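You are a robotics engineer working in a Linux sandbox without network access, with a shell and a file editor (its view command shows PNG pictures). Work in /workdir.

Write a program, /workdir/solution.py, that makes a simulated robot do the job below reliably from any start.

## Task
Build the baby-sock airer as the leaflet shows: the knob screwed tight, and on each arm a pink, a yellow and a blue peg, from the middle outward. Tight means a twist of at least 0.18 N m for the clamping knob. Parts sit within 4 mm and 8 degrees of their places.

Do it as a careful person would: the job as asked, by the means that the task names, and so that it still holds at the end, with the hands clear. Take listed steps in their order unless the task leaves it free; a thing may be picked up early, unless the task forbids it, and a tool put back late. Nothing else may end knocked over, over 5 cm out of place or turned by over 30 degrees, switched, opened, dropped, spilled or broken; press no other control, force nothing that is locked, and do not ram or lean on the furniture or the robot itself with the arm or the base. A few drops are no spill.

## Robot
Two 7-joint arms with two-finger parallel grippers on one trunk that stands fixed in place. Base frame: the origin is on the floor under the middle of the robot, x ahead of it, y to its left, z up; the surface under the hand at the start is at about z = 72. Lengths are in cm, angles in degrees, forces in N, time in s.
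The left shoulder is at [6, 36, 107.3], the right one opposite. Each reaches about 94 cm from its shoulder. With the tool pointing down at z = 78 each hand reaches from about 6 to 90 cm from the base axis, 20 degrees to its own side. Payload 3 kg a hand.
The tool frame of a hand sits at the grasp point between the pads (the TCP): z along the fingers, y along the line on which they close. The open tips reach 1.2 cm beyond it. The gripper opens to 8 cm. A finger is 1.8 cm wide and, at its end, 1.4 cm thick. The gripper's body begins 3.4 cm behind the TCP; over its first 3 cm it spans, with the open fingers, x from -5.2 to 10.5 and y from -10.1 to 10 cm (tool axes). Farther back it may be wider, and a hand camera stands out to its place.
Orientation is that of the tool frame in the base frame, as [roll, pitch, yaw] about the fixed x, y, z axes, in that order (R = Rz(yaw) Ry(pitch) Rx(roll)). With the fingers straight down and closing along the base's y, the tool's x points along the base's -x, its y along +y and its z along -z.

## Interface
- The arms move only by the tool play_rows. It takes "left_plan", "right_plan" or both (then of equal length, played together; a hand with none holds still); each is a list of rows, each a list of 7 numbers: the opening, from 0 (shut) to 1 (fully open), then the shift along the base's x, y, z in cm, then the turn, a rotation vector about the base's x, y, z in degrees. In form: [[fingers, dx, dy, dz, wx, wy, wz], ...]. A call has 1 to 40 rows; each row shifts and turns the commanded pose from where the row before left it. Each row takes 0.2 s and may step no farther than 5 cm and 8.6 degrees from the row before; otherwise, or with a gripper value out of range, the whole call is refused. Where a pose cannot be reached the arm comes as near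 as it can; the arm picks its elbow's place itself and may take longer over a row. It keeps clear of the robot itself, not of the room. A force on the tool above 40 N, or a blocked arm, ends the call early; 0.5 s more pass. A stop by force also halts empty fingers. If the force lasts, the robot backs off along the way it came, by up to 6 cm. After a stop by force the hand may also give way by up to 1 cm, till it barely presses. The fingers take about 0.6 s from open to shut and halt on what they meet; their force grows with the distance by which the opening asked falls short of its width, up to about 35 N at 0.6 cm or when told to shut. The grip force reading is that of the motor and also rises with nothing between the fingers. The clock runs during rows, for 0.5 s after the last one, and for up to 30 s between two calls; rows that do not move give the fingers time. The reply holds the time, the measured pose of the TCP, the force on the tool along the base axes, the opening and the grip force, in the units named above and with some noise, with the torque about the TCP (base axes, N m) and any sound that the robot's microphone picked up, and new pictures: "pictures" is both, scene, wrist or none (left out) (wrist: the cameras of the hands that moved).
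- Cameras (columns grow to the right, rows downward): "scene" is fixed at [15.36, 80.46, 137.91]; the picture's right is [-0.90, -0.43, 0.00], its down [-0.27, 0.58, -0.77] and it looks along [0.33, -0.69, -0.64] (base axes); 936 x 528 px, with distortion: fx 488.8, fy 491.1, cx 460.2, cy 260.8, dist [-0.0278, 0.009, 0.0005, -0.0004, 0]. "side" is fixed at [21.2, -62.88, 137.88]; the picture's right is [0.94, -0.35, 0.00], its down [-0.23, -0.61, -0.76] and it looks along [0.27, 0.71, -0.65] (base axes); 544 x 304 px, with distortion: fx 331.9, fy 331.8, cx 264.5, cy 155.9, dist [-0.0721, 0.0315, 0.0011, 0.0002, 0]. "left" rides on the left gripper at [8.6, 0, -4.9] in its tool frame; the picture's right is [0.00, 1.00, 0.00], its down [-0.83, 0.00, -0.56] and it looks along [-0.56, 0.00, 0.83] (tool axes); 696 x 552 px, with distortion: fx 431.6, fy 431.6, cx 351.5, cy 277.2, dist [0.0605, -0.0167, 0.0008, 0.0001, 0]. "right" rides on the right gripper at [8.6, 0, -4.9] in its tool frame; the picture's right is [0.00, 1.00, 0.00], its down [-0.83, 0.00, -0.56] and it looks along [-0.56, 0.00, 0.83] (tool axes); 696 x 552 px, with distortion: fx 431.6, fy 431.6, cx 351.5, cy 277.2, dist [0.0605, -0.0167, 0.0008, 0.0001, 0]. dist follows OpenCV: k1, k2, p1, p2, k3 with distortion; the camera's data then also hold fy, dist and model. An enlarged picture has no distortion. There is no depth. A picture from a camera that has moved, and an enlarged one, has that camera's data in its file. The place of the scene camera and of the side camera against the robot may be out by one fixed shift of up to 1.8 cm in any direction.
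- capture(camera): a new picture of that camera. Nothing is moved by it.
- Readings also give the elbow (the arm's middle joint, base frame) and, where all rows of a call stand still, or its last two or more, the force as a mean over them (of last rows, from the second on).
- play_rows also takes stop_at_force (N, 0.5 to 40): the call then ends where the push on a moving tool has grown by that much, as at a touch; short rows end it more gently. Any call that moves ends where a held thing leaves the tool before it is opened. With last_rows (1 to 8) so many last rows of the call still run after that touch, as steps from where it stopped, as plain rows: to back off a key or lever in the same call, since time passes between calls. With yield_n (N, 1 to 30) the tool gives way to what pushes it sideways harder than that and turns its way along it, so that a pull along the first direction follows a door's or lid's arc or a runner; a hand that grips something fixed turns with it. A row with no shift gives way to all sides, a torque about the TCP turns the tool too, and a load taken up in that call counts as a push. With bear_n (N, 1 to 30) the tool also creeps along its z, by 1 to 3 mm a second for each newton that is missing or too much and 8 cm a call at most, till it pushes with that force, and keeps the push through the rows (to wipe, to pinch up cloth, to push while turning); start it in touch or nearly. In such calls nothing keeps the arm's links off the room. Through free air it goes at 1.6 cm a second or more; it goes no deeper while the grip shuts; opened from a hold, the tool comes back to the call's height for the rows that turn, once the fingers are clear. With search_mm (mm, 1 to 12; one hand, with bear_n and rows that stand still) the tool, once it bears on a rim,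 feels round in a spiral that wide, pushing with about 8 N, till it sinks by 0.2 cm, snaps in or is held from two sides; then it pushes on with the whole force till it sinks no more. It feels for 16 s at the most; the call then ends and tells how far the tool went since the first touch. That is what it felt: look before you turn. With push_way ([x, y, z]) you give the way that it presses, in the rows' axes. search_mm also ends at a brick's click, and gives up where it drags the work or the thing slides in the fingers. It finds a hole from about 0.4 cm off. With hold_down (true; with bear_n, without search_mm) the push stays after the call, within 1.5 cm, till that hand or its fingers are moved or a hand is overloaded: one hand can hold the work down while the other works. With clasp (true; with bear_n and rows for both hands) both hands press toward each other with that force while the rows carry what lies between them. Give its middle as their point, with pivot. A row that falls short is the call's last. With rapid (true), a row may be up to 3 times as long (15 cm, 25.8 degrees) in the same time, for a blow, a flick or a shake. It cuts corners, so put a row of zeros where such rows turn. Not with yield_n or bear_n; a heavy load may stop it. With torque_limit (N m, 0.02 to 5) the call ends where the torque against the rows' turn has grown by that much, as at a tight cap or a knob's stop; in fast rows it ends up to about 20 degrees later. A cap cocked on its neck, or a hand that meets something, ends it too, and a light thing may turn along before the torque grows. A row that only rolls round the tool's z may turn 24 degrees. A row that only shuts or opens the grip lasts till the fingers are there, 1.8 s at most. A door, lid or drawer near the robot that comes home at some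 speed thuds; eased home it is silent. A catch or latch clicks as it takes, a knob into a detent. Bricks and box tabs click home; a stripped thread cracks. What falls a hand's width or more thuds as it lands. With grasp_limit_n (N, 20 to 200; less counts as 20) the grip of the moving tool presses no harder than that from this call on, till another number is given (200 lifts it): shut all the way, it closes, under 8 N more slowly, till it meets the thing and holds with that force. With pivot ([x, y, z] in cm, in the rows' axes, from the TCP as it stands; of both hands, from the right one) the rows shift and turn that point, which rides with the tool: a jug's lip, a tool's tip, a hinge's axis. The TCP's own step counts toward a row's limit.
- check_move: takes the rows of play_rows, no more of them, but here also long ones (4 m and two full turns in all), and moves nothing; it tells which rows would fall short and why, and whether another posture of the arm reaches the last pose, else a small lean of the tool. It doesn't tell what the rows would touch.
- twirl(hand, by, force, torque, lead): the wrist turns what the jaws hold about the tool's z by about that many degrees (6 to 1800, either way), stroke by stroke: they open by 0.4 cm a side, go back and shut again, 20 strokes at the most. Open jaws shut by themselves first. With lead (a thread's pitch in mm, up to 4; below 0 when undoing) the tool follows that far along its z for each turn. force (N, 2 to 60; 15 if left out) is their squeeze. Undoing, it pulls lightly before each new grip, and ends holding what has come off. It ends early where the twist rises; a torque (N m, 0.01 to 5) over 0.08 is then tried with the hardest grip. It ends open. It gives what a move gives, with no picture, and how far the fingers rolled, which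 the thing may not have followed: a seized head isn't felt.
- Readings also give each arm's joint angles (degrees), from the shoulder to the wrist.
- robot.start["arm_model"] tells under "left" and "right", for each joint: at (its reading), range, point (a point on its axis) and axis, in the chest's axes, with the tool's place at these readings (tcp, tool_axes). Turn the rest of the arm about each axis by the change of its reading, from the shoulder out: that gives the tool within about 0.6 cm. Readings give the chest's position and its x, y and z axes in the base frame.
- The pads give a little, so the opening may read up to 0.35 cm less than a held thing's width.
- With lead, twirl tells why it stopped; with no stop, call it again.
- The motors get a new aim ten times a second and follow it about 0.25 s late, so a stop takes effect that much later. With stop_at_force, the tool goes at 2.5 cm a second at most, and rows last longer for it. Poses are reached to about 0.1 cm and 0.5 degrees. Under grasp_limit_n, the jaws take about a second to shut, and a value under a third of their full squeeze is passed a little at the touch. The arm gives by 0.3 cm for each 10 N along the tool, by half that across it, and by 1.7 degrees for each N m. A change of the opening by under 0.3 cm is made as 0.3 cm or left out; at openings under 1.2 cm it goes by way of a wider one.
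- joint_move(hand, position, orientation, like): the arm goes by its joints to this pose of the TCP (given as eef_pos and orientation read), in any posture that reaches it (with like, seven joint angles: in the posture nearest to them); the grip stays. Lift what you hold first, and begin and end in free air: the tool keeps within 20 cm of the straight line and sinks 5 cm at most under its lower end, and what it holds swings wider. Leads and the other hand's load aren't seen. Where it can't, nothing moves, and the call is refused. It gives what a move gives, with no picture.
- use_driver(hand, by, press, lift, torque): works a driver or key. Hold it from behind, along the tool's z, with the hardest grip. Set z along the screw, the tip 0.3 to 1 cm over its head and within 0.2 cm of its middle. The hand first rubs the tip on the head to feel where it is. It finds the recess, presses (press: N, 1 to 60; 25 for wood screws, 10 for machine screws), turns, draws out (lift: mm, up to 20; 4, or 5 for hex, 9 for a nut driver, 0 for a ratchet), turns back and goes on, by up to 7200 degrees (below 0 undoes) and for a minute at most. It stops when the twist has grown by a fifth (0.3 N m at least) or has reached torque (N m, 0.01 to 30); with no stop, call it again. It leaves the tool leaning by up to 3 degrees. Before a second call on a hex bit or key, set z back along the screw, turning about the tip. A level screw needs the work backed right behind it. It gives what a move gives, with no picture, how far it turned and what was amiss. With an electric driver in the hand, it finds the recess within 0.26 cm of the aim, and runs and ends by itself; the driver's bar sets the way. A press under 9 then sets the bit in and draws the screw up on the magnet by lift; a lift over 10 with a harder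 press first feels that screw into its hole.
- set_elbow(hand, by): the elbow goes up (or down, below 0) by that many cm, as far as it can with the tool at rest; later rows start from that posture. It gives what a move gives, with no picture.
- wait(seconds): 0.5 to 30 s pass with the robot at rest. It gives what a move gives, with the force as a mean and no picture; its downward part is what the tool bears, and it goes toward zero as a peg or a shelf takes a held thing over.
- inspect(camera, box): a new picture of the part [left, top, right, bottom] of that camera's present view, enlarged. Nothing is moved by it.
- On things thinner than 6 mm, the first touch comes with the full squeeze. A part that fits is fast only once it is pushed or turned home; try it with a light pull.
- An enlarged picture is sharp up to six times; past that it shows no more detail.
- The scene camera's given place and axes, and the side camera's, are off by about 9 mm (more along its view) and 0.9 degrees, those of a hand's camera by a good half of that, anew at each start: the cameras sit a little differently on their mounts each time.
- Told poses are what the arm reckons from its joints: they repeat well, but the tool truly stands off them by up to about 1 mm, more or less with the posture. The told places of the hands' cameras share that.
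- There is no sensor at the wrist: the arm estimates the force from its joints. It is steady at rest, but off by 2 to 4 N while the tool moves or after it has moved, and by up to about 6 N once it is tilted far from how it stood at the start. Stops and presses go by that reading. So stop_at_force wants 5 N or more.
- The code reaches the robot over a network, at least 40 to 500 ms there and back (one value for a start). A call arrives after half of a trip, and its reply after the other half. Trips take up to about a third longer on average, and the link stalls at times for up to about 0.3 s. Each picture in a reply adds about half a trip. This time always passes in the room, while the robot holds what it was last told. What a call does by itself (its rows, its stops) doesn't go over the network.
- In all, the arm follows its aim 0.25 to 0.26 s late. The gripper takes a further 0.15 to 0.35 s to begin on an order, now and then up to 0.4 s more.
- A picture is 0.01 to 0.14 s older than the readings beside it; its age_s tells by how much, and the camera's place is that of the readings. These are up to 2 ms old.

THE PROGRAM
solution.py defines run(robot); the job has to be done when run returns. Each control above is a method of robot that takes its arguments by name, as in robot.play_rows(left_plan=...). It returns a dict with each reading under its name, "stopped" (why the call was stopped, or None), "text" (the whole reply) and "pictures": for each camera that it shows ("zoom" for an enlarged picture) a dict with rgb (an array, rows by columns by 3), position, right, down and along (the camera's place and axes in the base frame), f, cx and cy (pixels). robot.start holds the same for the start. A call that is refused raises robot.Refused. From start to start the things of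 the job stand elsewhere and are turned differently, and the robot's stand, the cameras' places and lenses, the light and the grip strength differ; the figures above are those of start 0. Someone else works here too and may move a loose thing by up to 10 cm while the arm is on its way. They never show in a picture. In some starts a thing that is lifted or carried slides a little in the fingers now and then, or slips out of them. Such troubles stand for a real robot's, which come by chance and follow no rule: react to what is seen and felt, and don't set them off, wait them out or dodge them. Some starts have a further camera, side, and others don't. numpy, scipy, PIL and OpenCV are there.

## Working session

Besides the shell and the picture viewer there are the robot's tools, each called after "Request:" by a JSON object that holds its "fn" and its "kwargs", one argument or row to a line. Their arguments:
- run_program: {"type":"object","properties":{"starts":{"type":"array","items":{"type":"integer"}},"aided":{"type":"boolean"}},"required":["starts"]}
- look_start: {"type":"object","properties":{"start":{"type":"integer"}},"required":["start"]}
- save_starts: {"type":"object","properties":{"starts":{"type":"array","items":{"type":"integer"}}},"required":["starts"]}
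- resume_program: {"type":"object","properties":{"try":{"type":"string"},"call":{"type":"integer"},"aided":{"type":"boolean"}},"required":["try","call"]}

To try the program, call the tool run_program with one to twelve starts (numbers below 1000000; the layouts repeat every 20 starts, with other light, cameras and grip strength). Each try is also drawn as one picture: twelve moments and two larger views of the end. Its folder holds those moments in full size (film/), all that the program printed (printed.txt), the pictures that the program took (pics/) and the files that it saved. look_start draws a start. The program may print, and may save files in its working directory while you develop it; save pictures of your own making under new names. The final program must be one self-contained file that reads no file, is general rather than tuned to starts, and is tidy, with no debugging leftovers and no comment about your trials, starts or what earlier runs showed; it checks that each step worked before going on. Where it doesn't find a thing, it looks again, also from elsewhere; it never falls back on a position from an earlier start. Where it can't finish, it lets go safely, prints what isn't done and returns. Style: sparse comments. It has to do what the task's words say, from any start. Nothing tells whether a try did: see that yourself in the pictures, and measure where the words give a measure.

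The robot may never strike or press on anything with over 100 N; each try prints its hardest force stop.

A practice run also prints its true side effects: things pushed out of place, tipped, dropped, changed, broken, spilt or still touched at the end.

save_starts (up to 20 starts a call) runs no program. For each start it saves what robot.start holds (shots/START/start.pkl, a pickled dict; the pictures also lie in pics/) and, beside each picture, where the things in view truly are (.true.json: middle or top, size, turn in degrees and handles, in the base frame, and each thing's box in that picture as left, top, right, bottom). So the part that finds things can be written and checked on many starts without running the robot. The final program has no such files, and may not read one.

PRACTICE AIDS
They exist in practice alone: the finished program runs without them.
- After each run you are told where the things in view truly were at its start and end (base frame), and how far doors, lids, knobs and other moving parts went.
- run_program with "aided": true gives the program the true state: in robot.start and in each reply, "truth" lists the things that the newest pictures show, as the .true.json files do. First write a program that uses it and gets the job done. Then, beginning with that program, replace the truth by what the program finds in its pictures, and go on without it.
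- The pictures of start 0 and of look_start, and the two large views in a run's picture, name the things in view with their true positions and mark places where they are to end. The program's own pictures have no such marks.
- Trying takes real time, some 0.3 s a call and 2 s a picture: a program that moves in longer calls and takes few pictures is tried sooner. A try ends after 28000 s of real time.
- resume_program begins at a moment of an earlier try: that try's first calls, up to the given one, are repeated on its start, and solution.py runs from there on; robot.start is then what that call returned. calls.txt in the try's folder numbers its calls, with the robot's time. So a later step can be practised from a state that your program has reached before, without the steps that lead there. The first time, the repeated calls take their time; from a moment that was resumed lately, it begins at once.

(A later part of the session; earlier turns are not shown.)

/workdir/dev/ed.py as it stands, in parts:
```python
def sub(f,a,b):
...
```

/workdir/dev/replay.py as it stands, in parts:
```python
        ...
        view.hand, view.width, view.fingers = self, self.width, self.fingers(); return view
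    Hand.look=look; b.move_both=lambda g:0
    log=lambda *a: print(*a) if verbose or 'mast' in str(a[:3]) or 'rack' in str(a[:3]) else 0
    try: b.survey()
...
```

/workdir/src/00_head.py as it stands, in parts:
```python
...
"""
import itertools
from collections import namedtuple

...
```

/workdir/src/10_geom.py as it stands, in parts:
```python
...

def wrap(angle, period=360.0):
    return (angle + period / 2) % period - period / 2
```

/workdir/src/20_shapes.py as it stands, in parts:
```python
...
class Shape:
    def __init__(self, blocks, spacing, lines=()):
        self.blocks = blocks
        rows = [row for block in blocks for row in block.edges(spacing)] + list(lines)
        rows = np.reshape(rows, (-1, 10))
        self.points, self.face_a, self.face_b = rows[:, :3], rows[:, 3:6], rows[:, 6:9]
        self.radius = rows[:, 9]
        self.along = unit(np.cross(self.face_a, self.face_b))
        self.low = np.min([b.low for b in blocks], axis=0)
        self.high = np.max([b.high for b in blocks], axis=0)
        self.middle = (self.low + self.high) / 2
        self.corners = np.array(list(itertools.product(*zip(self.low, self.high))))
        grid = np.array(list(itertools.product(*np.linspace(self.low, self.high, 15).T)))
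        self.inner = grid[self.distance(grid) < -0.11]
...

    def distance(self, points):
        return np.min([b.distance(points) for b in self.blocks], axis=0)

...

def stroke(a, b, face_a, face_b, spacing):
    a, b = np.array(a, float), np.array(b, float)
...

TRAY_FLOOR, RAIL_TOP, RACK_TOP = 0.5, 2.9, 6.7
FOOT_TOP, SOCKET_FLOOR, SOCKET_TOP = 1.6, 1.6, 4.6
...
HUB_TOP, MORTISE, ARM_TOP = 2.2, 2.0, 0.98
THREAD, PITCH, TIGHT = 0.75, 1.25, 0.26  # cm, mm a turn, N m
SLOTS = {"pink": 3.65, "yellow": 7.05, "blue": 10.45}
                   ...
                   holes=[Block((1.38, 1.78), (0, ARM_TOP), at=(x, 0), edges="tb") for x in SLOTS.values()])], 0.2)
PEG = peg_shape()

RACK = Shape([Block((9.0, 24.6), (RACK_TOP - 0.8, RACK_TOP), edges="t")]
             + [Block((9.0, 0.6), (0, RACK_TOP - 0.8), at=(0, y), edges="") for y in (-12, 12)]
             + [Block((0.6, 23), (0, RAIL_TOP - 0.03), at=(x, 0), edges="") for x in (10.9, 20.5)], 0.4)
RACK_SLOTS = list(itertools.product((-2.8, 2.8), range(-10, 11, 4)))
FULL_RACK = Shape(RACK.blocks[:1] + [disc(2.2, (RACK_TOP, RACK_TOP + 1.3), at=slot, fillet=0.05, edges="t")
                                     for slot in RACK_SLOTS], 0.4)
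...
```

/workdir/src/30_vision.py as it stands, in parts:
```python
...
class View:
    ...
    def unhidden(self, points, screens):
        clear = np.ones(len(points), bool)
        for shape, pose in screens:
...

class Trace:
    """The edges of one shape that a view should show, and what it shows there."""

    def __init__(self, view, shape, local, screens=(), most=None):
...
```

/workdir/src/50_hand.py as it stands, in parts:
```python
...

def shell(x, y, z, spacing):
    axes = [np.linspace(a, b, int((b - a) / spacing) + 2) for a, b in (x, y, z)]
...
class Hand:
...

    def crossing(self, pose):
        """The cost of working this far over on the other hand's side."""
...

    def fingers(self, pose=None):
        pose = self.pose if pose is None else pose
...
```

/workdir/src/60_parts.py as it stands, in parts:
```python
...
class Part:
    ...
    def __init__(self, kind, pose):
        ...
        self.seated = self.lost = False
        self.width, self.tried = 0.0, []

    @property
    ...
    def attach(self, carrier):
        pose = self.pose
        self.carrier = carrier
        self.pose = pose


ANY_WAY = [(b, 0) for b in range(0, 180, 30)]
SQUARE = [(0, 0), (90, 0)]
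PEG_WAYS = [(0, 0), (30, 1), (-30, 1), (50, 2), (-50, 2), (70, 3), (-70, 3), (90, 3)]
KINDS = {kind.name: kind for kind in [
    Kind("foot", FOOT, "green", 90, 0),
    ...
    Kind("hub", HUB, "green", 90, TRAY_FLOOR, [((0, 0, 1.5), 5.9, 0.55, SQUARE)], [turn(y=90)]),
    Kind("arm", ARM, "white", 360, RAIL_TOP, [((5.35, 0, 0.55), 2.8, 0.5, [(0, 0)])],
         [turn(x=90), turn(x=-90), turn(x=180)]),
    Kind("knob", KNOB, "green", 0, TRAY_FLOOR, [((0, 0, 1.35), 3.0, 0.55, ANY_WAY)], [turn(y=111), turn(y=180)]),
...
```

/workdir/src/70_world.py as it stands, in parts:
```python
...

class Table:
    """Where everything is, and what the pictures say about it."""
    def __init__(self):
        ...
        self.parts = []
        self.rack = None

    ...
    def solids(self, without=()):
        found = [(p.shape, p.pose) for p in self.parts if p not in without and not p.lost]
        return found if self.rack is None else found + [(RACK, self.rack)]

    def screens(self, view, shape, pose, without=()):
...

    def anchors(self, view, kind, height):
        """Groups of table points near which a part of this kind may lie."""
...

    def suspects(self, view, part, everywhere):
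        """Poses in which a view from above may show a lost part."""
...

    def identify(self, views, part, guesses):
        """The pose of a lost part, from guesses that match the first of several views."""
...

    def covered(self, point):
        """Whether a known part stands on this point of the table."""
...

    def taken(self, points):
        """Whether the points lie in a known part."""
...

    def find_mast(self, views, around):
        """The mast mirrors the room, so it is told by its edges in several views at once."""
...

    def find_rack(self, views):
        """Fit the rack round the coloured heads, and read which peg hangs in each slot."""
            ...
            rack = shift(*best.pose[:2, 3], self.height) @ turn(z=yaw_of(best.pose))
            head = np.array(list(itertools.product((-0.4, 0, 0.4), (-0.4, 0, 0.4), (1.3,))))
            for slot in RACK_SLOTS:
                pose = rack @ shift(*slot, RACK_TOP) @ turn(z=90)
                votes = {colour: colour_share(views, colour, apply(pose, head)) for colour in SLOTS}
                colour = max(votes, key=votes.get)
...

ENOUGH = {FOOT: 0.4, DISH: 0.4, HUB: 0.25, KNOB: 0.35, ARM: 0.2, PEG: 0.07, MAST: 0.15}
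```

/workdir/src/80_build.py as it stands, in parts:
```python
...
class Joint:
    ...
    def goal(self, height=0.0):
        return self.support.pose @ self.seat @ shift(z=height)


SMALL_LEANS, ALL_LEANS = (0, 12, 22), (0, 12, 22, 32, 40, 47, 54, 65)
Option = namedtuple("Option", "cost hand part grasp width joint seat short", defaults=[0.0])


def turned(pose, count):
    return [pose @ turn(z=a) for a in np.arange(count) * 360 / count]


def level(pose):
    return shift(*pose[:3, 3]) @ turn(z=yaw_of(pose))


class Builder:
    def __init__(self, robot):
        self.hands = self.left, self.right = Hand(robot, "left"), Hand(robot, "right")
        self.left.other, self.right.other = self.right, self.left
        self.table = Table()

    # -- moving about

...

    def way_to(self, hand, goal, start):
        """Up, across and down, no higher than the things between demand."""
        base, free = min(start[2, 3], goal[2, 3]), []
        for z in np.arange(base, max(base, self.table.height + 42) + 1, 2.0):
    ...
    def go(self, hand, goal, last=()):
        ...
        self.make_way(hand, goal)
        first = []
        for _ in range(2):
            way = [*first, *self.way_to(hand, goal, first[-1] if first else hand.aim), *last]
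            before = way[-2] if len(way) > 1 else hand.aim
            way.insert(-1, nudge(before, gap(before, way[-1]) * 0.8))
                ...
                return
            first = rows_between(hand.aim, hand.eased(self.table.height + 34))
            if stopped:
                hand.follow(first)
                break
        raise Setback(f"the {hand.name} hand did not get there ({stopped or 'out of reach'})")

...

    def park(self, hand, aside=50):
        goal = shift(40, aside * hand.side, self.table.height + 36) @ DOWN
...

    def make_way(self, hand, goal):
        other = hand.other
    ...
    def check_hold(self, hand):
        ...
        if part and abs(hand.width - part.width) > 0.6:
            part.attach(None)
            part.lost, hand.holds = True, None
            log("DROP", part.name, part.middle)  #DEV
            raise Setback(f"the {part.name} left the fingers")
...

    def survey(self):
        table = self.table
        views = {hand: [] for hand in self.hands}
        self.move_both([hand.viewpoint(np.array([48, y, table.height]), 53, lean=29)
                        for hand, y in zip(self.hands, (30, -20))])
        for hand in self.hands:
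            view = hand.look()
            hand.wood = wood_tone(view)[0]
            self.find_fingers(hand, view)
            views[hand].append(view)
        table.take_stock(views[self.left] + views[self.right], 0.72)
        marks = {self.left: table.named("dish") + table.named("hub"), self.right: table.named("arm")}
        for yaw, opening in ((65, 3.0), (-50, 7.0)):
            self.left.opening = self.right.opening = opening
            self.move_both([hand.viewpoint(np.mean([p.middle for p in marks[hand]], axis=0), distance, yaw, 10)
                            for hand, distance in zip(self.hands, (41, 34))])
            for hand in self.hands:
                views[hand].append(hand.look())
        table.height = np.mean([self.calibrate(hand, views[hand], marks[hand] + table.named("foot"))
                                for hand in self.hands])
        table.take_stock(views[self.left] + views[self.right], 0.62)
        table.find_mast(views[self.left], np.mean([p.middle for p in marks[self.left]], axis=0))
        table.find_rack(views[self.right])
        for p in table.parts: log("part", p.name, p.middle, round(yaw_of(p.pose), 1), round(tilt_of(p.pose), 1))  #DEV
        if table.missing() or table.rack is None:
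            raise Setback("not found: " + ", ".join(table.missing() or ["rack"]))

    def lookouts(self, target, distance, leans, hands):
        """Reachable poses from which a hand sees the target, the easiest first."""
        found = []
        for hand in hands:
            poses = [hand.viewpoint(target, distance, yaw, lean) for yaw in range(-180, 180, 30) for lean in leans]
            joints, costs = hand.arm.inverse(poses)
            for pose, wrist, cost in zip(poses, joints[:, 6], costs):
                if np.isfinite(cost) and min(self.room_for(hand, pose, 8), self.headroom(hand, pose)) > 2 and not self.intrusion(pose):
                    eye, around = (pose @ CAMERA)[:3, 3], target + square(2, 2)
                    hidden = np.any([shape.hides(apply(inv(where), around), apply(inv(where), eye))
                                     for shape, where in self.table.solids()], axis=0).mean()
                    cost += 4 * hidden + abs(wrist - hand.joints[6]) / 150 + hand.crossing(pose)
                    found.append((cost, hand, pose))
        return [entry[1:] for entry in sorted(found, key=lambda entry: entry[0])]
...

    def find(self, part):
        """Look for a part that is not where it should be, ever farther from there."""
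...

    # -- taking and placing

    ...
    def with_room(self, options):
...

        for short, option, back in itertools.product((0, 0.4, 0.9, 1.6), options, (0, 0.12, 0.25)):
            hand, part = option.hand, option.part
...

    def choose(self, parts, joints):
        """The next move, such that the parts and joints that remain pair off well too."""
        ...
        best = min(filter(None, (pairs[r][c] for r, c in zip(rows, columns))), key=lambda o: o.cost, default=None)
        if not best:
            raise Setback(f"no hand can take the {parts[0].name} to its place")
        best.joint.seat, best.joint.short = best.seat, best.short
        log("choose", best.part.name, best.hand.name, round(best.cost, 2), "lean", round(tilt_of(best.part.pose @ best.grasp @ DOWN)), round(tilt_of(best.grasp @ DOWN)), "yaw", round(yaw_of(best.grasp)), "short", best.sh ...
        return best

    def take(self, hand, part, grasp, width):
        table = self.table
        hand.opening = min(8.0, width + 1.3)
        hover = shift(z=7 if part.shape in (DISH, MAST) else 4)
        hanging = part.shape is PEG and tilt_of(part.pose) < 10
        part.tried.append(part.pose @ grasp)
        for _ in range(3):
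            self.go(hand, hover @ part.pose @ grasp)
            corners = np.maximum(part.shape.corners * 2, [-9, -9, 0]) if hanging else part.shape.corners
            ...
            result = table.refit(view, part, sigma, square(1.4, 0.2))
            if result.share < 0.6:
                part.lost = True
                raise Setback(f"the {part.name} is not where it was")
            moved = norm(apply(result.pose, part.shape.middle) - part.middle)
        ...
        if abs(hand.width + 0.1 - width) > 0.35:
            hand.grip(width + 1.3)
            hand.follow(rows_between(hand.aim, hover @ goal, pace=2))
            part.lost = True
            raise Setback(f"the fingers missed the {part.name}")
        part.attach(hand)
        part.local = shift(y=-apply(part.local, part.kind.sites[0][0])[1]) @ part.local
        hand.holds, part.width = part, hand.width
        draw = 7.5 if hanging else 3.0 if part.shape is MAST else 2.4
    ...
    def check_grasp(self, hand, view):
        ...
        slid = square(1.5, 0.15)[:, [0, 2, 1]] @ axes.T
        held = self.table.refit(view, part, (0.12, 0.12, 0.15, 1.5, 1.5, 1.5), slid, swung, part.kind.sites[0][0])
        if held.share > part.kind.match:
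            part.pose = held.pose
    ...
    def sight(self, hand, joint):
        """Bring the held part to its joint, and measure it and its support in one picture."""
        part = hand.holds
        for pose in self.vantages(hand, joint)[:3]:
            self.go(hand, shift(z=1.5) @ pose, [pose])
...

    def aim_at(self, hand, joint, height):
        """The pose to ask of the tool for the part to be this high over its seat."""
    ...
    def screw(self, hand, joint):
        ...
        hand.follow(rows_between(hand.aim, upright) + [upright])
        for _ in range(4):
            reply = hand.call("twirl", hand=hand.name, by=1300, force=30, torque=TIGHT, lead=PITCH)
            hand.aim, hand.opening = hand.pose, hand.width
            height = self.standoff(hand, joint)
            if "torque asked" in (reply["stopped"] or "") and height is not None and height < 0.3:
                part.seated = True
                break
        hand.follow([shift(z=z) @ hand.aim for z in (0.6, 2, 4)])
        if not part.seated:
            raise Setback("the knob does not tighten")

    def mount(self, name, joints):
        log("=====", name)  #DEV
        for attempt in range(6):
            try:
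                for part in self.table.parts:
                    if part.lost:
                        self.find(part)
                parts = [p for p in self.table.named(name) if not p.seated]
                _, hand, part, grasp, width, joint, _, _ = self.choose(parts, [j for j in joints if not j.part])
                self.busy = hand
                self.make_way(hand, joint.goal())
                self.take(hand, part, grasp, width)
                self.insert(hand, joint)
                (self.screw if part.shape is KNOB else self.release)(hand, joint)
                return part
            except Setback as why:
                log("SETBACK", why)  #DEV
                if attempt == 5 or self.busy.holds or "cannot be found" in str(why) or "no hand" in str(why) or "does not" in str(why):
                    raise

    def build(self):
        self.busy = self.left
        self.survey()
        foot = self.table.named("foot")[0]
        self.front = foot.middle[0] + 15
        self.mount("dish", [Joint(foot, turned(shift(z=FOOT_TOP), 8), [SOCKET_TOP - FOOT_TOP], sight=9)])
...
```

View /tmp/m.png

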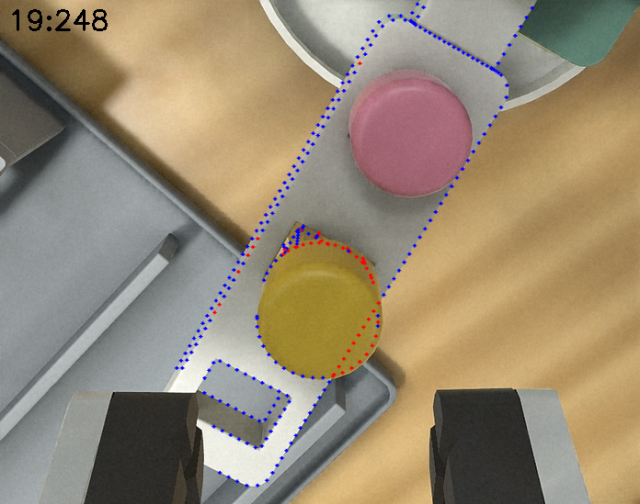

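```bash
cd /workdir; grep -h twirl runs/011_start{9,3}/log.txt | sed 's/.*q \[[^]]*\]//' | cut -c1-330; cp -r src /workdir/src_011; cat > /tmp/e1.py <<'E'
exec(open('/workdir/dev/ed.py').read())
sub('00_head.py','import itertools\n','import contextlib\nimport itertools\n')
f='20_shapes.py'
sub(f,'''        rows = [row for block in blocks for row in block.edges(spacing)] + list(lines)
        rows = np.reshape(rows, (-1, 10))
        self.points, self.face_a, self.face_b = rows[:, :3], rows[:, 3:6], rows[:, 6:9]
        self.radius = rows[:, 9]
        self.along = unit(np.cross(self.face_a, self.face_b))
        self.low = np.min([b.low for b in blocks], axis=0)
        self.high = np.max([b.high for b in blocks], axis=0)
        self.middle = (self.low + self.high) / 2
        self.corners = np.array(list(itertools.product(*zip(self.low, self.high))))
''','''        self.set_edges([row for block in blocks for row in block.edges(spacing)] + list(lines))
        self.set_bounds([corner for block in blocks for corner in (block.low, block.high)])
''')
sub(f,'''    def distance(self, points):
        return np.min([b.d''','''    def set_edges(self, rows):
        rows = np.reshape(rows, (-1, 10))
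        self.points, self.face_a, self.face_b = rows[:, :3], rows[:, 3:6], rows[:, 6:9]
        self.radius = rows[:, 9]
        self.along = unit(np.cross(self.face_a, self.face_b))

    def set_bounds(self, points):
        self.low, self.high = np.min(points, axis=0), np.max(points, axis=0)
        self.middle = (self.low + self.high) / 2
        self.corners = np.array(list(itertools.product(*zip(self.low, self.high))))

    def distance(self, points):
        return np.min([b.d''')
sub(f,'''def stroke(a, b,''','''class Group(Shape):
    """Shapes, each at its pose, that are looked for as one."""

    def __init__(self, members):
        self.members = members
        self.set_edges(np.vstack([np.c_[apply(pose, s.points), s.face_a @ pose[:3, :3].T,
                                        s.face_b @ pose[:3, :3].T, s.radius] for s, pose in members]))
        self.set_bounds(self.points)

    def hides(self, points, eye):
        return hidden_by(self.members, points, eye)


def hidden_by(screens, points, eye):
    hidden = np.zeros(len(points), bool)
    for shape, pose in screens:
        back = inv(pose)
        hidden[~hidden] = shape.hides(apply(back, points[~hidden]), apply(back, eye))
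    return hidden


def tray(size, at=(0, 0), edges=""):
    hollow = Block(np.subtract(size, 0.6), (0, TRAY_RIM), at, corner=0.5, edges=edges)
    return [Block(size, (0, TRAY_FLOOR - 0.1), at, edges=""),
            Block(size, (0, TRAY_RIM), at, corner=0.8, edges=edges, holes=[hollow])]


def stroke(a, b,''')
sub(f,'TRAY_FLOOR, RAIL_TOP, RACK_TOP = 0.5, 2.9, 6.7','TRAY_FLOOR, TRAY_RIM, RAIL_TOP, RACK_TOP = 0.5, 1.2, 2.9, 6.7')
sub(f,'THREAD, PITCH','PEG_TIP, PEG_NECK = 5.8, 1.12\nTHREAD, PITCH')
sub(f,'''PEG = peg_shape()

''','''PEG = peg_shape()
PEG_FACE = np.array(list(itertools.product((-0.4, 0, 0.4), (-0.4, 0, 0.4), (1.3,))))

HOLDER = (-8.8, -8.57)
TRAY = Shape(tray((28.9, 25.7), edges="t")
             + [Block(3.3, (0, 2.4), HOLDER, corner=0.2, edges="t", holes=[Block(2, (0, 2.4), HOLDER, edges="")])], 0.4)
''')
sub(f,'''for x in (10.9, 20.5)], 0.4)''','''for x in (10.9, 20.5)]
             + tray((27.3, 25.4), (8.75, 0)), 0.4)''')
f='30_vision.py'
between(f,'        clear = np.ones(len(points), bool)','\n\nclass Trace','        return ~hidden_by(screens, points, self.pose[:3, 3])\n')

f='50_hand.py'
sub(f,'''def shell(''','''class Impasse(Exception):
    """The job cannot go on."""


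def shell(''')
sub(f,'''    def crossing(self''','''    def untwist(self):
        """Bring the elbow back up, where long turning has left it out to the side."""
        if abs(self.joints[2]) > 40:
            with contextlib.suppress(Setback):
                self.call("set_elbow", hand=self.name, by=20)

    def crossing(self''')
sub(f,'''    def fingers(self''','''    def rise(self, height):
        self.follow([shift(z=z) @ self.aim for z in (0.6, 2, height - 0.5, height)])

    def jiggle(self):
        """Rub the held part round in a small spiral, bearing lightly on it."""
        spiral = zip(np.linspace(0.1, 0.5, 24), np.arange(24) * 0.8)
        low = shift(z=-0.17) @ self.aim
        self.follow([shift(r * np.cos(a), r * np.sin(a)) @ low for r, a in spiral] + [low])

    def fingers(self''')

f='60_parts.py'
sub(f,'''        self.width, self.tried = 0.0, []
''','''        self.home, self.site, self.width, self.tried = pose, np.zeros(3), 0.0, []
''')
sub(f,'''        self.carrier = carrier
        self.pose = pose
''','''        self.carrier = carrier
        self.pose = pose

    def lose(self):
        self.attach(None)
        self.seated, self.lost = False, True
''')
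sub(f,'''KINDS = {''','''ARM_SITES = [((x, 0, 0.55), 2.8 if x > 1.85 else 1.8, 0.5, [(0, cost)])
             for x, cost in ((5.35, 0), (3.2, 3), (0.4, 5), (8.0, 5), (10.8, 9))]
KINDS = {''')
sub(f,'''[((5.35, 0, 0.55), 2.8, 0.5, [(0, 0)])],
         [turn''','ARM_SITES, [turn')

f='70_world.py'
sub(f,'self.rack = None','self.rack = self.tray = None')
sub(f,'''        found = [(p.shape, p.pose) for p in self.parts if p not in without and not p.lost]
        return found if self.rack is None else found + [(RACK, self.rack)]
''','''        stands = [(shape, pose) for shape, pose in ((RACK, self.rack), (TRAY, self.tray)) if pose is not None]
        return [(p.shape, p.pose) for p in self.parts if p not in without and not p.lost] + stands
''')
between(f,'    def suspects(','    def identify','''    def suspects(self, view, part, niches):
        """Poses in which a view from above may show a lost part, the likeliest first."""
        shape, colour, z = part.shape, part.kind.colour, self.height + 0.3
        screens = self.solids([part])
        guesses = sweep([view], shape, niches, square(0.6, 0.2), screens, colour=colour)
        areas = [[p for group in self.anchors(view, part.kind, z + 1) for p in group]]
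        if shape in (MAST, ARM):
            areas.append([p[:2] for p in view.at_height(view.centre, z) + square(12, 4.0)])
        for points in filter(None, areas):
            points = sorted(points, key=lambda p: norm(p - part.middle[:2]))[:50]
            spots = np.vstack([np.r_[p, z] + square(2.1, 0.3) for p in points])
            for lift in (0, 2, 7) if shape is PEG else (0, 2):
                offsets = spots + lift * unit(view.pose[:3, 3] - spots)
                guesses += sweep([view], shape, part.kind.resting(), offsets, keep=5, colour=colour)
        guesses = [g for g in guesses if not self.explained(view, apply(g, shape.probes), part)]

        def merit(guess):
            result = fit([view], shape, guess, (0.3, 0.3, 0.5, 6, 6, 6), 0.3, screens)
            return result.share * min(1, result.count / (ENOUGH[shape] * len(shape.points)))

        ranked = sorted(((merit(guess), guess) for guess in guesses), key=lambda entry: -entry[0])
        for m, g in ranked[:6]: log("  suspect", round(m, 2), apply(g, shape.middle), round(tilt_of(g)), round(yaw_of(g)))  #DEV
        return [guess for share, guess in ranked if share > 0.45]

''')
between(f,'    def covered(','    def taken','')
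between(f,'    def find_mast(','    def find_rack','''    def find_tray(self, views):
        """The mast mirrors the room, so it is found by way of the tray that holds it."""
        middle = views[-1].at_height(views[-1].centre, self.height)
        poses = sweep(views[:1], TRAY, [shift(*middle) @ turn(z=yaw) for yaw in np.arange(-90, 90, 1.5)], square(15, 0.3))
        fits = [fit(views, TRAY, pose, (0.5, 0.5, 0.05, 0.1, 0.1, 2), 0.5, self.solids()) for pose in poses]
        best = max(fits, key=lambda f: f.share, default=None)
        if not best or best.share < 0.5:
            return
        ranked = []
        for pose in turned(level(best.pose), 2):
            upright = pose @ shift(*HOLDER, TRAY_FLOOR)
            result = fit(views, MAST, upright, (0.1, 0.1, 0.1, 0.5, 0.5, 1), 0.3, [(TRAY, pose)])
            log("  detect tray", round(best.share, 2), "mast", round(result.share, 2), upright[:3, 3])  #DEV
            ranked.append((result.share, pose, result.pose))
        share, self.tray, mast = max(ranked, key=lambda entry: entry[0])
        if share > 0.45:
            self.add("mast", mast)

''')
sub(f,'''            head = np.array(list(itertools.product((-0.4, 0, 0.4), (-0.4, 0, 0.4), (1.3,))))
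''','')
sub(f,'apply(pose, head)','apply(pose, PEG_FACE)')
sub(f,'''

ENOUGH = {FOOT: 0.4, DISH: 0.4, HUB: 0.25, KNOB: 0.35, ARM: 0.2, PEG: 0.07, MAST: 0.15}
''','')
sub(f,'''class Table:''','''# The share of its edge samples that a part has to show to be recognised.
ENOUGH = {FOOT: 0.4, DISH: 0.4, HUB: 0.25, KNOB: 0.35, ARM: 0.2, PEG: 0.07, MAST: 0.15}


class Table:''')
sub(f,'''    def anchors(self''','''    def refit_peg(self, view, peg):
        """A peg in its slot either hangs by its head or stands on its neck."""
        screens, fits = self.screens(view, PEG, peg.pose, [peg]), []
        for height in (0, PEG_NECK):
            leaning = [peg.pose @ turn(*lean) @ shift(z=height) for lean in square(5, 5)]
            for pose in [peg.pose @ shift(z=height)] + sweep([view], PEG, leaning, square(0.1, 0.1), screens, 1):
                fits.append(fit([view], PEG, pose, (0.08, 0.08, 0.05, 3, 3, 1), 0.3, screens, -height * EZ))
        best = max(fits, key=lambda f: f.share)
        dev_fit(view, peg.name, PEG, peg.pose, best, screens)  #DEV
        return best

    def refit_airer(self, view):
        """Place the foot and all that it carries, which may have been pushed or turned."""
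        foot = self.named("foot")[0]
        airer = Group([(p.shape, inv(foot.pose) @ p.pose) for p in self.parts if p.seated or p is foot])
        poses = sweep([view], airer, [foot.pose @ turn(z=yaw) for yaw in np.arange(-45, 45, 1.5)], square(11, 0.3))
        poses = sweep([view], airer, [p @ turn(z=wrap(yaw_of(foot.pose) - yaw_of(p)) + yaw)
                                      for p in poses for yaw in range(-45, 45, 3)], square(0.3, 0.1), keep=12)
        fits = [fit([view], airer, pose, (0.4, 0.4, 0.03, 0.05, 0.05, 3), 0.5) for pose in poses]
        best = max(fits, key=lambda f: f.share, default=None)
        if best: log("NOTE airer", round(best.share, 2), gap(foot.pose, best.pose))  #DEV
        if best and best.share > 0.55:
            foot.pose = best.pose
            return True
        return False

    def anchors(self''')
f='10_geom.py'
sub(f,'def wrap(','''def level(pose):
    return shift(*pose[:3, 3]) @ turn(z=yaw_of(pose))


def turned(pose, count):
    return [pose @ turn(z=a) for a in np.arange(count) * 360 / count]


def wrap(''')

f='80_build.py'
between(f,'def turned(pose','class Builder','')
sub(f,'''shift(z=height)


SMALL''','''shift(z=height)

    def has(self, part):
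        """Whether the part is in this joint, if only partly."""
        offset = apply(inv(self.goal()), part.pose[:3, 3])
        return norm(offset[:2]) < 0.8 and -1 < offset[2] < self.marks[0] + 0.3


SMALL''')
sub(f,'''"cost hand part grasp width joint seat short", defaults=[0.0])''','''"cost hand part grasp width joint seat short spare", defaults=[0.0, 1.3])''')
sub(f,'''        self.table = Table()
''','''        self.table = Table()
        self.busy, self.front = self.left, np.inf
''')
sub(f,'''        first = []
        for _ in range(2):
            way = [*first, *self.way_to(hand, goal, first[-1] if first else hand.aim), *last]
''','''        for _ in range(2):
            way = [*self.way_to(hand, goal), *last]
''')
sub(f,'''            first = rows_between(hand.aim, hand.eased(self.table.height + 34))
            if stopped:
                hand.follow(first)
                break
''','''            self.back_off(hand)
            if stopped:
                break
''')
sub(f,'''    def way_to(self, hand, goal, start):
        """Up, across and down, no higher than the things between demand."""
''','''    def way_to(self, hand, goal):
        """Up, across and down, no higher than the things between demand."""
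        start = hand.aim
''')
between(f,'    def park(self','    def make_way','''    def back_off(self, hand):
        up = shift(z=max(0, self.table.height + 34 - hand.aim[2, 3])) @ hand.aim
        hand.follow(rows_between(hand.aim, up) * hand.arm.reaches(up).item())
        hand.follow(rows_between(hand.aim, hand.eased(up[2, 3])))
        self.check_hold(hand)
        hand.untwist()

    def park(self, hand, aside=50):
        goal = shift(40, aside * hand.side, self.table.height + 36) @ DOWN
        for _ in range(2):
            hand.follow(self.way_to(hand, goal))
            self.check_hold(hand)
            if norm(gap(hand.pose, goal)[:3]) < 3:
                return
            self.back_off(hand)

''')
sub(f,'''        hand.follow(rows_between(hand.aim, up) * hand.arm.reaches(up).item())
''','''        if hand.arm.reaches(up):
            hand.follow(rows_between(hand.aim, up))
''')
sub(f,'''            part.attach(None)
            part.lost, hand.holds = True, None
''','''            part.lose()
            hand.holds = None
''')
between(f,'    def survey(self','    def lookouts','''    def survey(self):
        """Calibrate the hands' cameras and find all the parts."""
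        table = self.table
        views = {hand: [] for hand in self.hands}
        targets = {self.left: np.array([48, 30, table.height]), self.right: np.array([48, -20, table.height])}
        self.move_both([hand.viewpoint(targets[hand], 53, lean=29) for hand in self.hands])
        for hand in self.hands:
            view = hand.look()
            hand.wood = wood_tone(view)[0]
            self.find_fingers(hand, view)
            views[hand].append(view)
        table.take_stock(views[self.left] + views[self.right], 0.72)
        marks = {self.left: table.named("dish") + table.named("hub"), self.right: table.named("arm")}
        targets.update({hand: np.mean([p.middle for p in parts], axis=0) for hand, parts in marks.items() if parts})
        for yaw, opening in ((65, 3.0), (-50, 7.0)):
            self.left.opening = self.right.opening = opening
            self.move_both([hand.viewpoint(targets[hand], distance, yaw, 10)
                            for hand, distance in zip(self.hands, (41, 34))])
            for hand in self.hands:
                views[hand].append(hand.look())
        table.height = np.mean([self.calibrate(hand, views[hand], marks[hand] + table.named("foot"))
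                                for hand in self.hands])
        table.take_stock(views[self.left] + views[self.right], 0.62)
        table.find_tray(views[self.left])
        table.find_rack(views[self.right])
        for p in table.parts: log("part", p.name, p.middle, round(yaw_of(p.pose), 1), round(tilt_of(p.pose), 1))  #DEV
        self.complete_stock()
        self.front = table.named("foot")[0].middle[0] + 15

    def complete_stock(self):
        """Look from other places for whatever is missing, at last also for fallen parts."""
        table = self.table
        for y, x in itertools.product((38, -25, 5, 55, -45), (42, 56)):
            if not table.missing():
                return
            log("NOTE missing", table.missing())  #DEV
            for hand, pose in self.lookouts(np.array([x, y, table.height]), 48, (29, 20))[:1]:
                views = [self.look_from(hand, pose)]
                table.take_stock(views, 0.62)
                if "mast" in table.missing():
                    table.find_tray(views)
                if any(KINDS[name].shape is PEG for name in table.missing()):
                    table.find_rack(views)
        while table.missing():
            kind = KINDS[table.missing()[0]]
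            stand = table.rack if kind.shape in (ARM, PEG) else table.tray
            part = Part(kind, shift(48, 0, table.height) if stand is None else stand)
            part.lose()
            table.parts.append(part)
            self.find(part)

''')
sub(f,'''distance, leans, hands):
        """Reachable poses from which a hand sees the target, the easiest first."""
        found = []
        for hand in hands:''','''distance, leans, hands=()):
        """Reachable poses from which a free hand sees the target, the easiest first."""
        found = []
        for hand in hands or [hand for hand in self.hands if not hand.holds]:''')
between(f,'                if np.isfinite(cost) and min(self.room_for','                    cost += 4 * hidden','''                if np.isinf(cost) or self.intrusion(pose):
                    continue
                if min(self.room_for(hand, pose, 8), self.headroom(hand, pose)) > 2:
                    hidden = hidden_by(self.table.solids(), target + square(2, 2), (pose @ CAMERA)[:3, 3]).mean()
''')
between(f,'    def find(self, part','    # -- taking and placing','''    def find(self, part, niches=()):
        """Look for a part that is not where it should be, ever farther from there."""
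        table, shape = self.table, part.shape
        log("find", part.name, part.middle)  #DEV
        size = norm(shape.high - shape.low) / 2 + 4
        for step in ((0, 0), (0, 16), (0, -16), (-10, 0), (12, 0), (0, 36), (0, -36)):
            for hand, pose in self.lookouts(np.r_[part.middle[:2] + step, table.height + 3], 38, (29, 20))[:1]:
                above = self.look_from(hand, pose)
                guesses = table.suspects(above, part, [part.home, *niches])
                for _ in range(2):
                    if not guesses:
                        break
                    spots = np.array([apply(guess, shape.middle) for guess in guesses])
                    near = norm(spots - spots[0], axis=1) < size
                    views = [above] + self.look_around(hand, spots[0], size)
                    pose = table.identify(views, part, list(itertools.compress(guesses, near))[:8])
                    if pose is not None:
                        part.pose, part.lost = pose, False
                        log("FOUND", part.name, part.middle, "tilt", round(tilt_of(pose)), "yaw", round(yaw_of(pose)))  #DEV
                        return
                    guesses = list(itertools.compress(guesses, ~near))
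        raise Impasse(f"the {part.name} cannot be found")

    def overviews(self):
        """Pictures of the airer from above, one after the other."""
        top = apply(self.table.named("foot")[0].pose, STUD_TOP * EZ)
        for hand, pose in self.lookouts(top, 34, (29, 15))[:5:2]:
            yield self.look_from(hand, pose)

    def find_airer(self):
        return any(self.table.refit_airer(view) for view in self.overviews())

    def look_over(self, joints):
        """Check that each joint still has its peg; returns whether all do."""
        for view in self.overviews():
            joints = [j for j in joints if colour_share([view], j.part.kind.colour, apply(j.part.pose, PEG_FACE)) < 0.2]
            log("NOTE doubtful", [j.part.name for j in joints])  #DEV
            if not joints:
                return True
        for joint in joints:
            joint.part.lose()
            joint.part = None
        return False

''')
between(f,'        for short, option, back in','    def choose','''        concessions = ((0, 1.3), (0, 0.7), (0.4, 1.0), (0.9, 1.0), (1.6, 0.7))
        for (short, spare), option, back in itertools.product(concessions, options, (0, 0.12, 0.25)):
            hand, part = option.hand, option.part
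            start = shift(z=back) @ part.pose @ option.grasp
            grasp = inv(part.pose) @ start
            end = shift(z=short) @ option.joint.support.pose @ option.seat @ grasp
            if fits(hand, start, option.width + spare, part, True) and fits(hand, end, option.width + 0.8, part, False):
                cost = option.cost + 3 * short + 2 * (1.3 - spare)
                return option._replace(grasp=grasp, short=short, spare=spare, cost=cost)
        return None

''')
sub(f,'''        if not best:
            raise Setback(f"no hand can take the {parts[0].name} to its place")
        best.joint.seat, best.joint.short = best.seat, best.short
        log("choose",''','''        if best: log("choose",''')
sub(f,'''"short", best.short)''','''"site", best.grasp[:3, 3], "spare", best.spare, "short", best.short)''')
sub(f,'''    def take(self, hand, part, grasp, width):
        table = self.table
        hand.opening = min(8.0, width + 1.3)
''','''    def take(self, option):
        table, hand, part, grasp, width = self.table, option.hand, option.part, option.grasp, option.width
        self.busy = hand
        self.make_way(hand, option.joint.goal())
        hand.opening = min(8.0, width + option.spare)
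''')
sub(f,'''            if result.share < 0.6:
                part.lost = True
''','''            if result.share < min(0.6, part.kind.match):
                part.lose()
''')
sub(f,'''            hand.grip(width + 1.3)
            hand.follow(rows_between(hand.aim, hover @ goal, pace=2))
            part.lost = True
''','''            hand.grip(width + option.spare)
            hand.follow(rows_between(hand.aim, hover @ goal, pace=2))
            part.lose()
''')
sub(f,'''        part.attach(hand)
        part.local = shift(y=-apply(part.local, part.kind.sites[0][0])[1]) @ part.local
''','''        part.home = part.pose
        part.site = min((site[0] for site in part.kind.sites), key=lambda point: norm(point - grasp[:3, 3]))
        part.attach(hand)
        part.local = shift(y=-apply(part.local, part.site)[1]) @ part.local
''')
sub(f,'''        held = self.table.refit(view, part, (0.12, 0.12, 0.15, 1.5, 1.5, 1.5), slid, swung, part.kind.sites[0][0])
''','''        sigma = (0.2, 0.2, 0.2, 3, 3, 12) if part.shape is PEG else (0.12, 0.12, 0.15, 1.5, 1.5, 1.5)
        held = self.table.refit(view, part, sigma, slid, swung, part.site)
''')
between(f,'''        for pose in self.vantages(hand, joint)[:3]:''','    def aim_at','''        held = found = False
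        for pose in self.vantages(hand, joint)[:3]:
            self.go(hand, shift(z=1.5) @ pose, [pose])
            target = apply(joint.goal(joint.marks[0]), joint.tip)
            view = hand.look(np.vstack([apply(part.pose, part.shape.corners), target + square(2.5, 2.5)]))
            held |= self.check_grasp(hand, view)
            found |= self.check_support(view, joint)
            if held and found:
                break
        return found

''')
sub(f,'''and measure it and its support in one picture."""''','''and measure both; returns whether the joint was there."""''')
between(f,'''        for _ in range(3):
            self.sight(hand, joint)''',None,'''        for _ in range(4):
            if not self.sight(hand, joint):
                self.find_airer()
                continue
            self.line_up(hand, joint)
            force = 5
            for _ in range(4):
                height = self.lower(hand, joint, end, force)
                if height < rest + 0.25:
                    return
                if part.shape is PEG and height < PEG_NECK + 0.4:
                    log("JIGGLE", _)  #DEV
                    hand.jiggle()
                elif force == 5:
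                    force = 7
                else:
                    break
            else:
                # A peg that still stands on its neck often drops in once it is let go.
                return
            hand.follow(rows_between(hand.aim, self.aim_at(hand, joint, joint.marks[0] + joint.sight), pace=1.0))
            self.check_hold(hand)
        raise Setback(f"the {part.name} does not go in")

    def let_go(self, hand, support):
        part, hand.holds = hand.holds, None
        part.attach(support)
        hand.grip(part.width + 0.95)
        return part

    def set_down(self, hand, place):
        """Lay the held part down at this pose, or else on what is under it."""
        goal = place @ inv(hand.holds.local)
        with contextlib.suppress(Setback):
            self.go(hand, shift(z=8) @ goal)
        if hand.holds:
            low = shift(z=goal[2, 3] - hand.aim[2, 3]) @ hand.aim
            hand.follow(rows_between(hand.aim, low, pace=0.5), stop_at_force=6)
            self.let_go(hand, None).lose()
            hand.rise(6)

    def standoff(self, hand, part, joint):
        """How high the part stands over its seat in a new picture (inf: it is not there)."""
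        part.local = joint.seat
        view = hand.look(np.vstack([apply(part.pose, part.shape.corners), joint.goal()[:3, 3] + square(3, 3)]))
        if part.shape is PEG:
            self.check_support(view, joint)
            result = self.table.refit_peg(view, part)
        else:
            sagging = [part.pose @ turn(y=a) for a in (2, 4, 6, -2) if part.shape is ARM]
            offsets = square(0.6, 0.2, np.arange(0, joint.marks[0], 0.2))
            result = self.table.refit(view, part, (0.15, 0.15, 0.1, 3, 3, 3), offsets, sagging, np.zeros(3))
        offset = gap(np.eye(4), inv(joint.goal()) @ result.pose)
        log("  seated", offset, round(result.share, 2))  #DEV
        if result.share < 0.55:
            return np.inf
        part.pose = result.pose
        return offset[2]

    def release(self, hand, joint):
        part = self.let_go(hand, joint.support)
        hand.rise(7 if part.shape in (DISH, MAST, HUB) else 4)
        height = self.standoff(hand, part, joint)
        if np.isinf(height):
            part.lose()
        if height > 0.35:
            part.attach(None)
            raise Setback(f"the {part.name} is not in its place")

    def twirl(self, hand, way, most):
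        """Turn the knob until something stops it; returns how far, and why."""
        rolled, why = 0.0, ""
        for _ in range(8):
            limit = {"torque": TIGHT} if way > 0 else {}
            reply = hand.call("twirl", hand=hand.name, by=way * float(np.clip(most - rolled, 90, 1300)),
                              force=30, lead=way * PITCH, **limit)
            hand.aim, hand.opening = hand.pose, hand.width
            rolled, why = rolled + abs(reply.get("fingers rolled", 0)), reply["stopped"] or ""
            if "torque asked" in why or rolled > most - 30:
                break
        return rolled, why

    def screw(self, hand, joint):
        """Turn the knob down its stud until it clamps the arms; undo it if it binds early."""
        part = self.let_go(hand, joint.support)
        (point, _, depth, _), axis = part.kind.sites[0], joint.goal(THREAD)
        upright = axis @ shift(*point) @ turn(z=yaw_of(inv(axis) @ hand.pose @ DOWN)) @ DOWN @ shift(z=-depth)
        hand.follow(rows_between(hand.aim, upright) + [upright])
        full = 3600 * THREAD / PITCH
        rolled, why = self.twirl(hand, 1, 2 * full)
        home = self.standoff(hand, part, joint) < 0.3 or abs(rolled - full) < 300
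        if not home:
            self.twirl(hand, -1, min(rolled, full) + 180)
            hand.grip(part.width + 0.95)
        hand.rise(6)
        hand.untwist()
        if not home:
            part.lose()
            raise Setback("the knob does not take the thread")
        if "torque asked" not in why:
            raise Impasse("the knob is screwed down but does not tighten")

    def restage(self, part, joints):
        """Lay a part that no hand can take to its place where and how one can."""
        table, found = self.table, part.pose
        lying = shift(*-part.middle[:2], TRAY_FLOOR - apply(found, part.shape.points)[:, 2].min()) @ found
        ground, reach = Part(part.kind, np.eye(4)), norm(part.shape.high - part.shape.low) / 2 + 1
        spots = [spot for spot in np.array([47, 0, table.height]) + square(50, 10) if abs(spot[0] - 47) < 11
                 and table.clearance(spot + square(reach, 0.5, (1, 2, 6, 15)), [part]) > 0.4]
        for spot in sorted(spots, key=lambda spot: norm(spot - part.middle)):
            for place in turned(shift(*spot), 6):
                part.pose = place @ lying
                onward = self.choose([part], joints)
                part.pose = found
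                option = onward and self.choose([part], [Joint(ground, [place @ lying], [0])])
                if option:
                    log("NOTE restage", spot)  #DEV
                    self.take(option)
                    self.set_down(option.hand, option.seat)
                    return
        raise Impasse(f"no hand can take the {part.name} to its place")

    def mount(self, name, joints):
        """Put one part of this name into one of the joints."""
        log("=====", name)  #DEV
        parts = [part for part in self.table.named(name) if not part.seated]
        niches = [joint.goal(height) for joint in joints for height in (0, *joint.marks)]
        trouble = f"the {name} cannot be brought to its place"
        for _ in range(9):
            try:
                for part in parts:
                    if part.lost:
                        self.find(part, niches)
                begun = [([part], [joint]) for part in parts for joint in joints if joint.has(part)]
                option = self.choose(*(begun[0] if begun else (parts, joints)))
                if not option:
                    self.restage(parts[0], joints)
                    continue
                hand, part, joint = option.hand, option.part, option.joint
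                joint.seat, joint.short = option.seat, option.short
                self.take(option)
                self.insert(hand, joint)
                (self.screw if part.shape is KNOB else self.release)(hand, joint)
                part.seated, joint.part = True, part
                return
            except Setback as why:
                log("SETBACK", why)  #DEV
                trouble = why
                if self.busy.holds:
                    self.set_down(self.busy, self.busy.holds.home)
        raise Impasse(trouble)

    def fill(self, name, *joints):
        while not all(joint.part for joint in joints):
            self.mount(name, [joint for joint in joints if not joint.part])
        return [joint.part for joint in joints]

    def build(self):
        self.survey()
        foot = self.table.named("foot")[0]
        self.fill("dish", Joint(foot, turned(shift(z=FOOT_TOP), 8), [SOCKET_TOP - FOOT_TOP], sight=9))
        foot.seated = True
        socket = Joint(foot, turned(shift(z=SOCKET_FLOOR), 4), [SOCKET_TOP - SOCKET_FLOOR])
        mast, = self.fill("mast", socket)
        spigot = Joint(mast, turned(shift(z=COLLAR_TOP), 4), [STUD_TOP - COLLAR_TOP, SPIGOT_TOP - COLLAR_TOP], sight=3)
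        hub, = self.fill("hub", spigot)
        mortises = [Joint(hub, [seat @ shift(x=MORTISE)], [2.0], (0, 0, -2), sight=1.5)
                    for seat in turned(shift(z=HUB_TOP), 4)]
        arms = self.fill("arm", *mortises)
        clamp = COLLAR_TOP + HUB_TOP + ARM_TOP
        self.fill("knob", Joint(mast, turned(shift(z=clamp), 6), [STUD_TOP - clamp, THREAD], sight=3))
        # The knob draws the parts flat onto their seats, and may turn the foot a little.
        for joint in (socket, spigot, *mortises):
            joint.part.local = joint.seat @ turn(z=yaw_of(inv(joint.seat) @ joint.part.local))
        self.find_airer()
        slots = {colour: [Joint(arm, turned(shift(x, 0, ARM_TOP), 2), [PEG_TIP, PEG_NECK], (0, 0, -PEG_TIP))
                          for arm in arms] for colour, x in SLOTS.items()}
        for _ in range(3):
            for colour, joints in slots.items():
                self.fill(f"{colour} peg", *joints)
            if self.look_over(sum(slots.values(), [])):
                return
        raise Impasse("not all pegs stay in their slots")

    def withdraw(self):
        for hand in (self.busy, self.busy.other):
            with contextlib.suppress(Setback):
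                if hand.holds:
                    self.set_down(hand, hand.holds.home)
                self.park(hand)

    def undone(self):
        left = {name: count - sum(part.seated for part in self.table.named(name)) for name, count in NEEDED.items()}
        return ", ".join(f"{count} x {name}" for name, count in left.items() if count and name != "foot")


def run(robot):
    builder = Builder(robot)
    try:
        builder.build()
    except (Setback, Impasse) as why:
        print(f"Not finished: {why}. Still to be fitted: {builder.undone()}.")
        log("NOTE Not finished:", why)  #DEV
    finally:
        builder.withdraw()
    dev_end(builder)  #DEV
''')
E
python3 /tmp/e1.py && dev/make.sh && sed -i "s/Hand.look=look; b.move_both=lambda g:0/Hand.look=look; b.move_both=lambda g:0; b.complete_stock=lambda:print('missing',b.table.missing()) if b.table.missing() else 0/; s/or 'mast' in str(a\[:3\]) or 'rack' in str(a\[:3\])/or 'tray' in str(a[:3])/" dev/replay.py && (python3 dev/replay.py 011_start{1,3,5,6,7,8} 006_start{0,2} > /tmp/a.txt 2>&1 & python3 dev/replay.py 011_start{9,10,11,13,14,19} 006_start{18,39} > /tmp/b.txt 2>&1; wait; cat /tmp/a.txt /tmp/b.txt)
```

```text
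  {'fingers rolled': 1100.0, 'strokes': 7}
  {'fingers rolled': 900.0, 'strokes': 6}
 the twist at the wrist rose to the torque asked for {'fingers rolled': 153.0, 'strokes': 3}
  {'fingers rolled': 1130.0, 'strokes': 7}
  {'fingers rolled': 910.0, 'strokes': 6}
 the twist at the wrist rose to the torque asked for {'fingers rolled': 154.0, 'strokes': 3}
1867 solution.py
  detect tray 0.78 mast 0.73 [38.604 31.204 72.495]
  detect tray 0.78 mast 0.14 [56.53  48.001 72.495]
== 011_start1 19.8 s 71.96 []
  detect tray 0.76 mast 0.74 [38.019 31.663 72.28 ]
  detect tray 0.76 mast 0.16 [55.152 49.27  72.28 ]
== 011_start3 21.9 s 72.01 []
  detect tray 0.77 mast 0.73 [37.55  35.267 72.211]
  detect tray 0.77 mast 0.16 [56.087 51.39  72.211]
== 011_start5 38.6 s 71.99 []
  detect tray 0.82 mast 0.76 [43.284 31.494 72.166]
  detect tray 0.82 mast 0.13 [60.87  48.648 72.166]
== 011_start6 38.2 s 71.98 []
  detect tray 0.74 mast 0.74 [37.999 31.809 72.617]
  detect tray 0.74 mast 0.16 [55.881 48.655 72.617]
== 011_start7 16.9 s 71.99 []
  detect tray 0.83 mast 0.77 [33.267 26.146 72.103]
  detect tray 0.83 mast 0.22 [50.008 44.126 72.103]
== 011_start8 22.3 s 71.95 []
  detect tray 0.79 mast 0.71 [33.064 31.623 72.185]
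  detect tray 0.79 mast 0.17 [50.041 49.38  72.185]
== 006_start0 30.6 s 71.98 []
  detect tray 0.68 mast 0.65 [33.394 22.802 72.241]
  detect tray 0.68 mast 0.17 [49.234 41.581 72.241]
== 006_start2 22.0 s 72.05 ['DISH 0.64 0.0', 'MAST 0.50 0.6', 'HUB 0.57 -0.4']
  detect tray 0.74 mast 0.82 [32.786 30.546 72.411]
  detect tray 0.74 mast 0.14 [50.838 47.21  72.411]
== 011_start9 25.3 s 71.96 []
  detect tray 0.73 mast 0.78 [37.327 22.74  72.283]
  detect tray 0.73 mast 0.14 [53.853 40.918 72.283]
== 011_start10 22.9 s 71.97 []
  detect tray 0.84 mast 0.78 [37.842 32.666 72.159]
  detect tray 0.84 mast 0.17 [54.462 50.758 72.159]
== 011_start11 27.0 s 71.96 []
  detect tray 0.73 mast 0.78 [32.573 44.889 72.303]
  detect tray 0.73 mast 0.16 [51.214 60.89  72.303]
== 011_start13 21.9 s 71.98 []
  detect tray 0.88 mast 0.8 [38.053 33.32  72.144]
  detect tray 0.88 mast 0.19 [54.537 51.536 72.144]
== 011_start14 27.2 s 71.93 []
  detect tray 0.78 mast 0.74 [33.208 22.681 72.198]
  detect tray 0.78 mast 0.18 [50.71  39.921 72.198]
== 011_start19 27.3 s 71.92 ['FOOT 0.40 0.3']
  detect tray 0.83 mast 0.79 [42.974 43.24  72.27 ]
  detect tray 0.83 mast 0.15 [61.068 59.858 72.27 ]
== 006_start18 24.6 s 71.92 []
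  detect tray 0.73 mast 0.81 [33.075 22.501 72.313]
  detect tray 0.73 mast 0.13 [50.695 39.62  72.313]
== 006_start39 27.8 s 71.99 []
```

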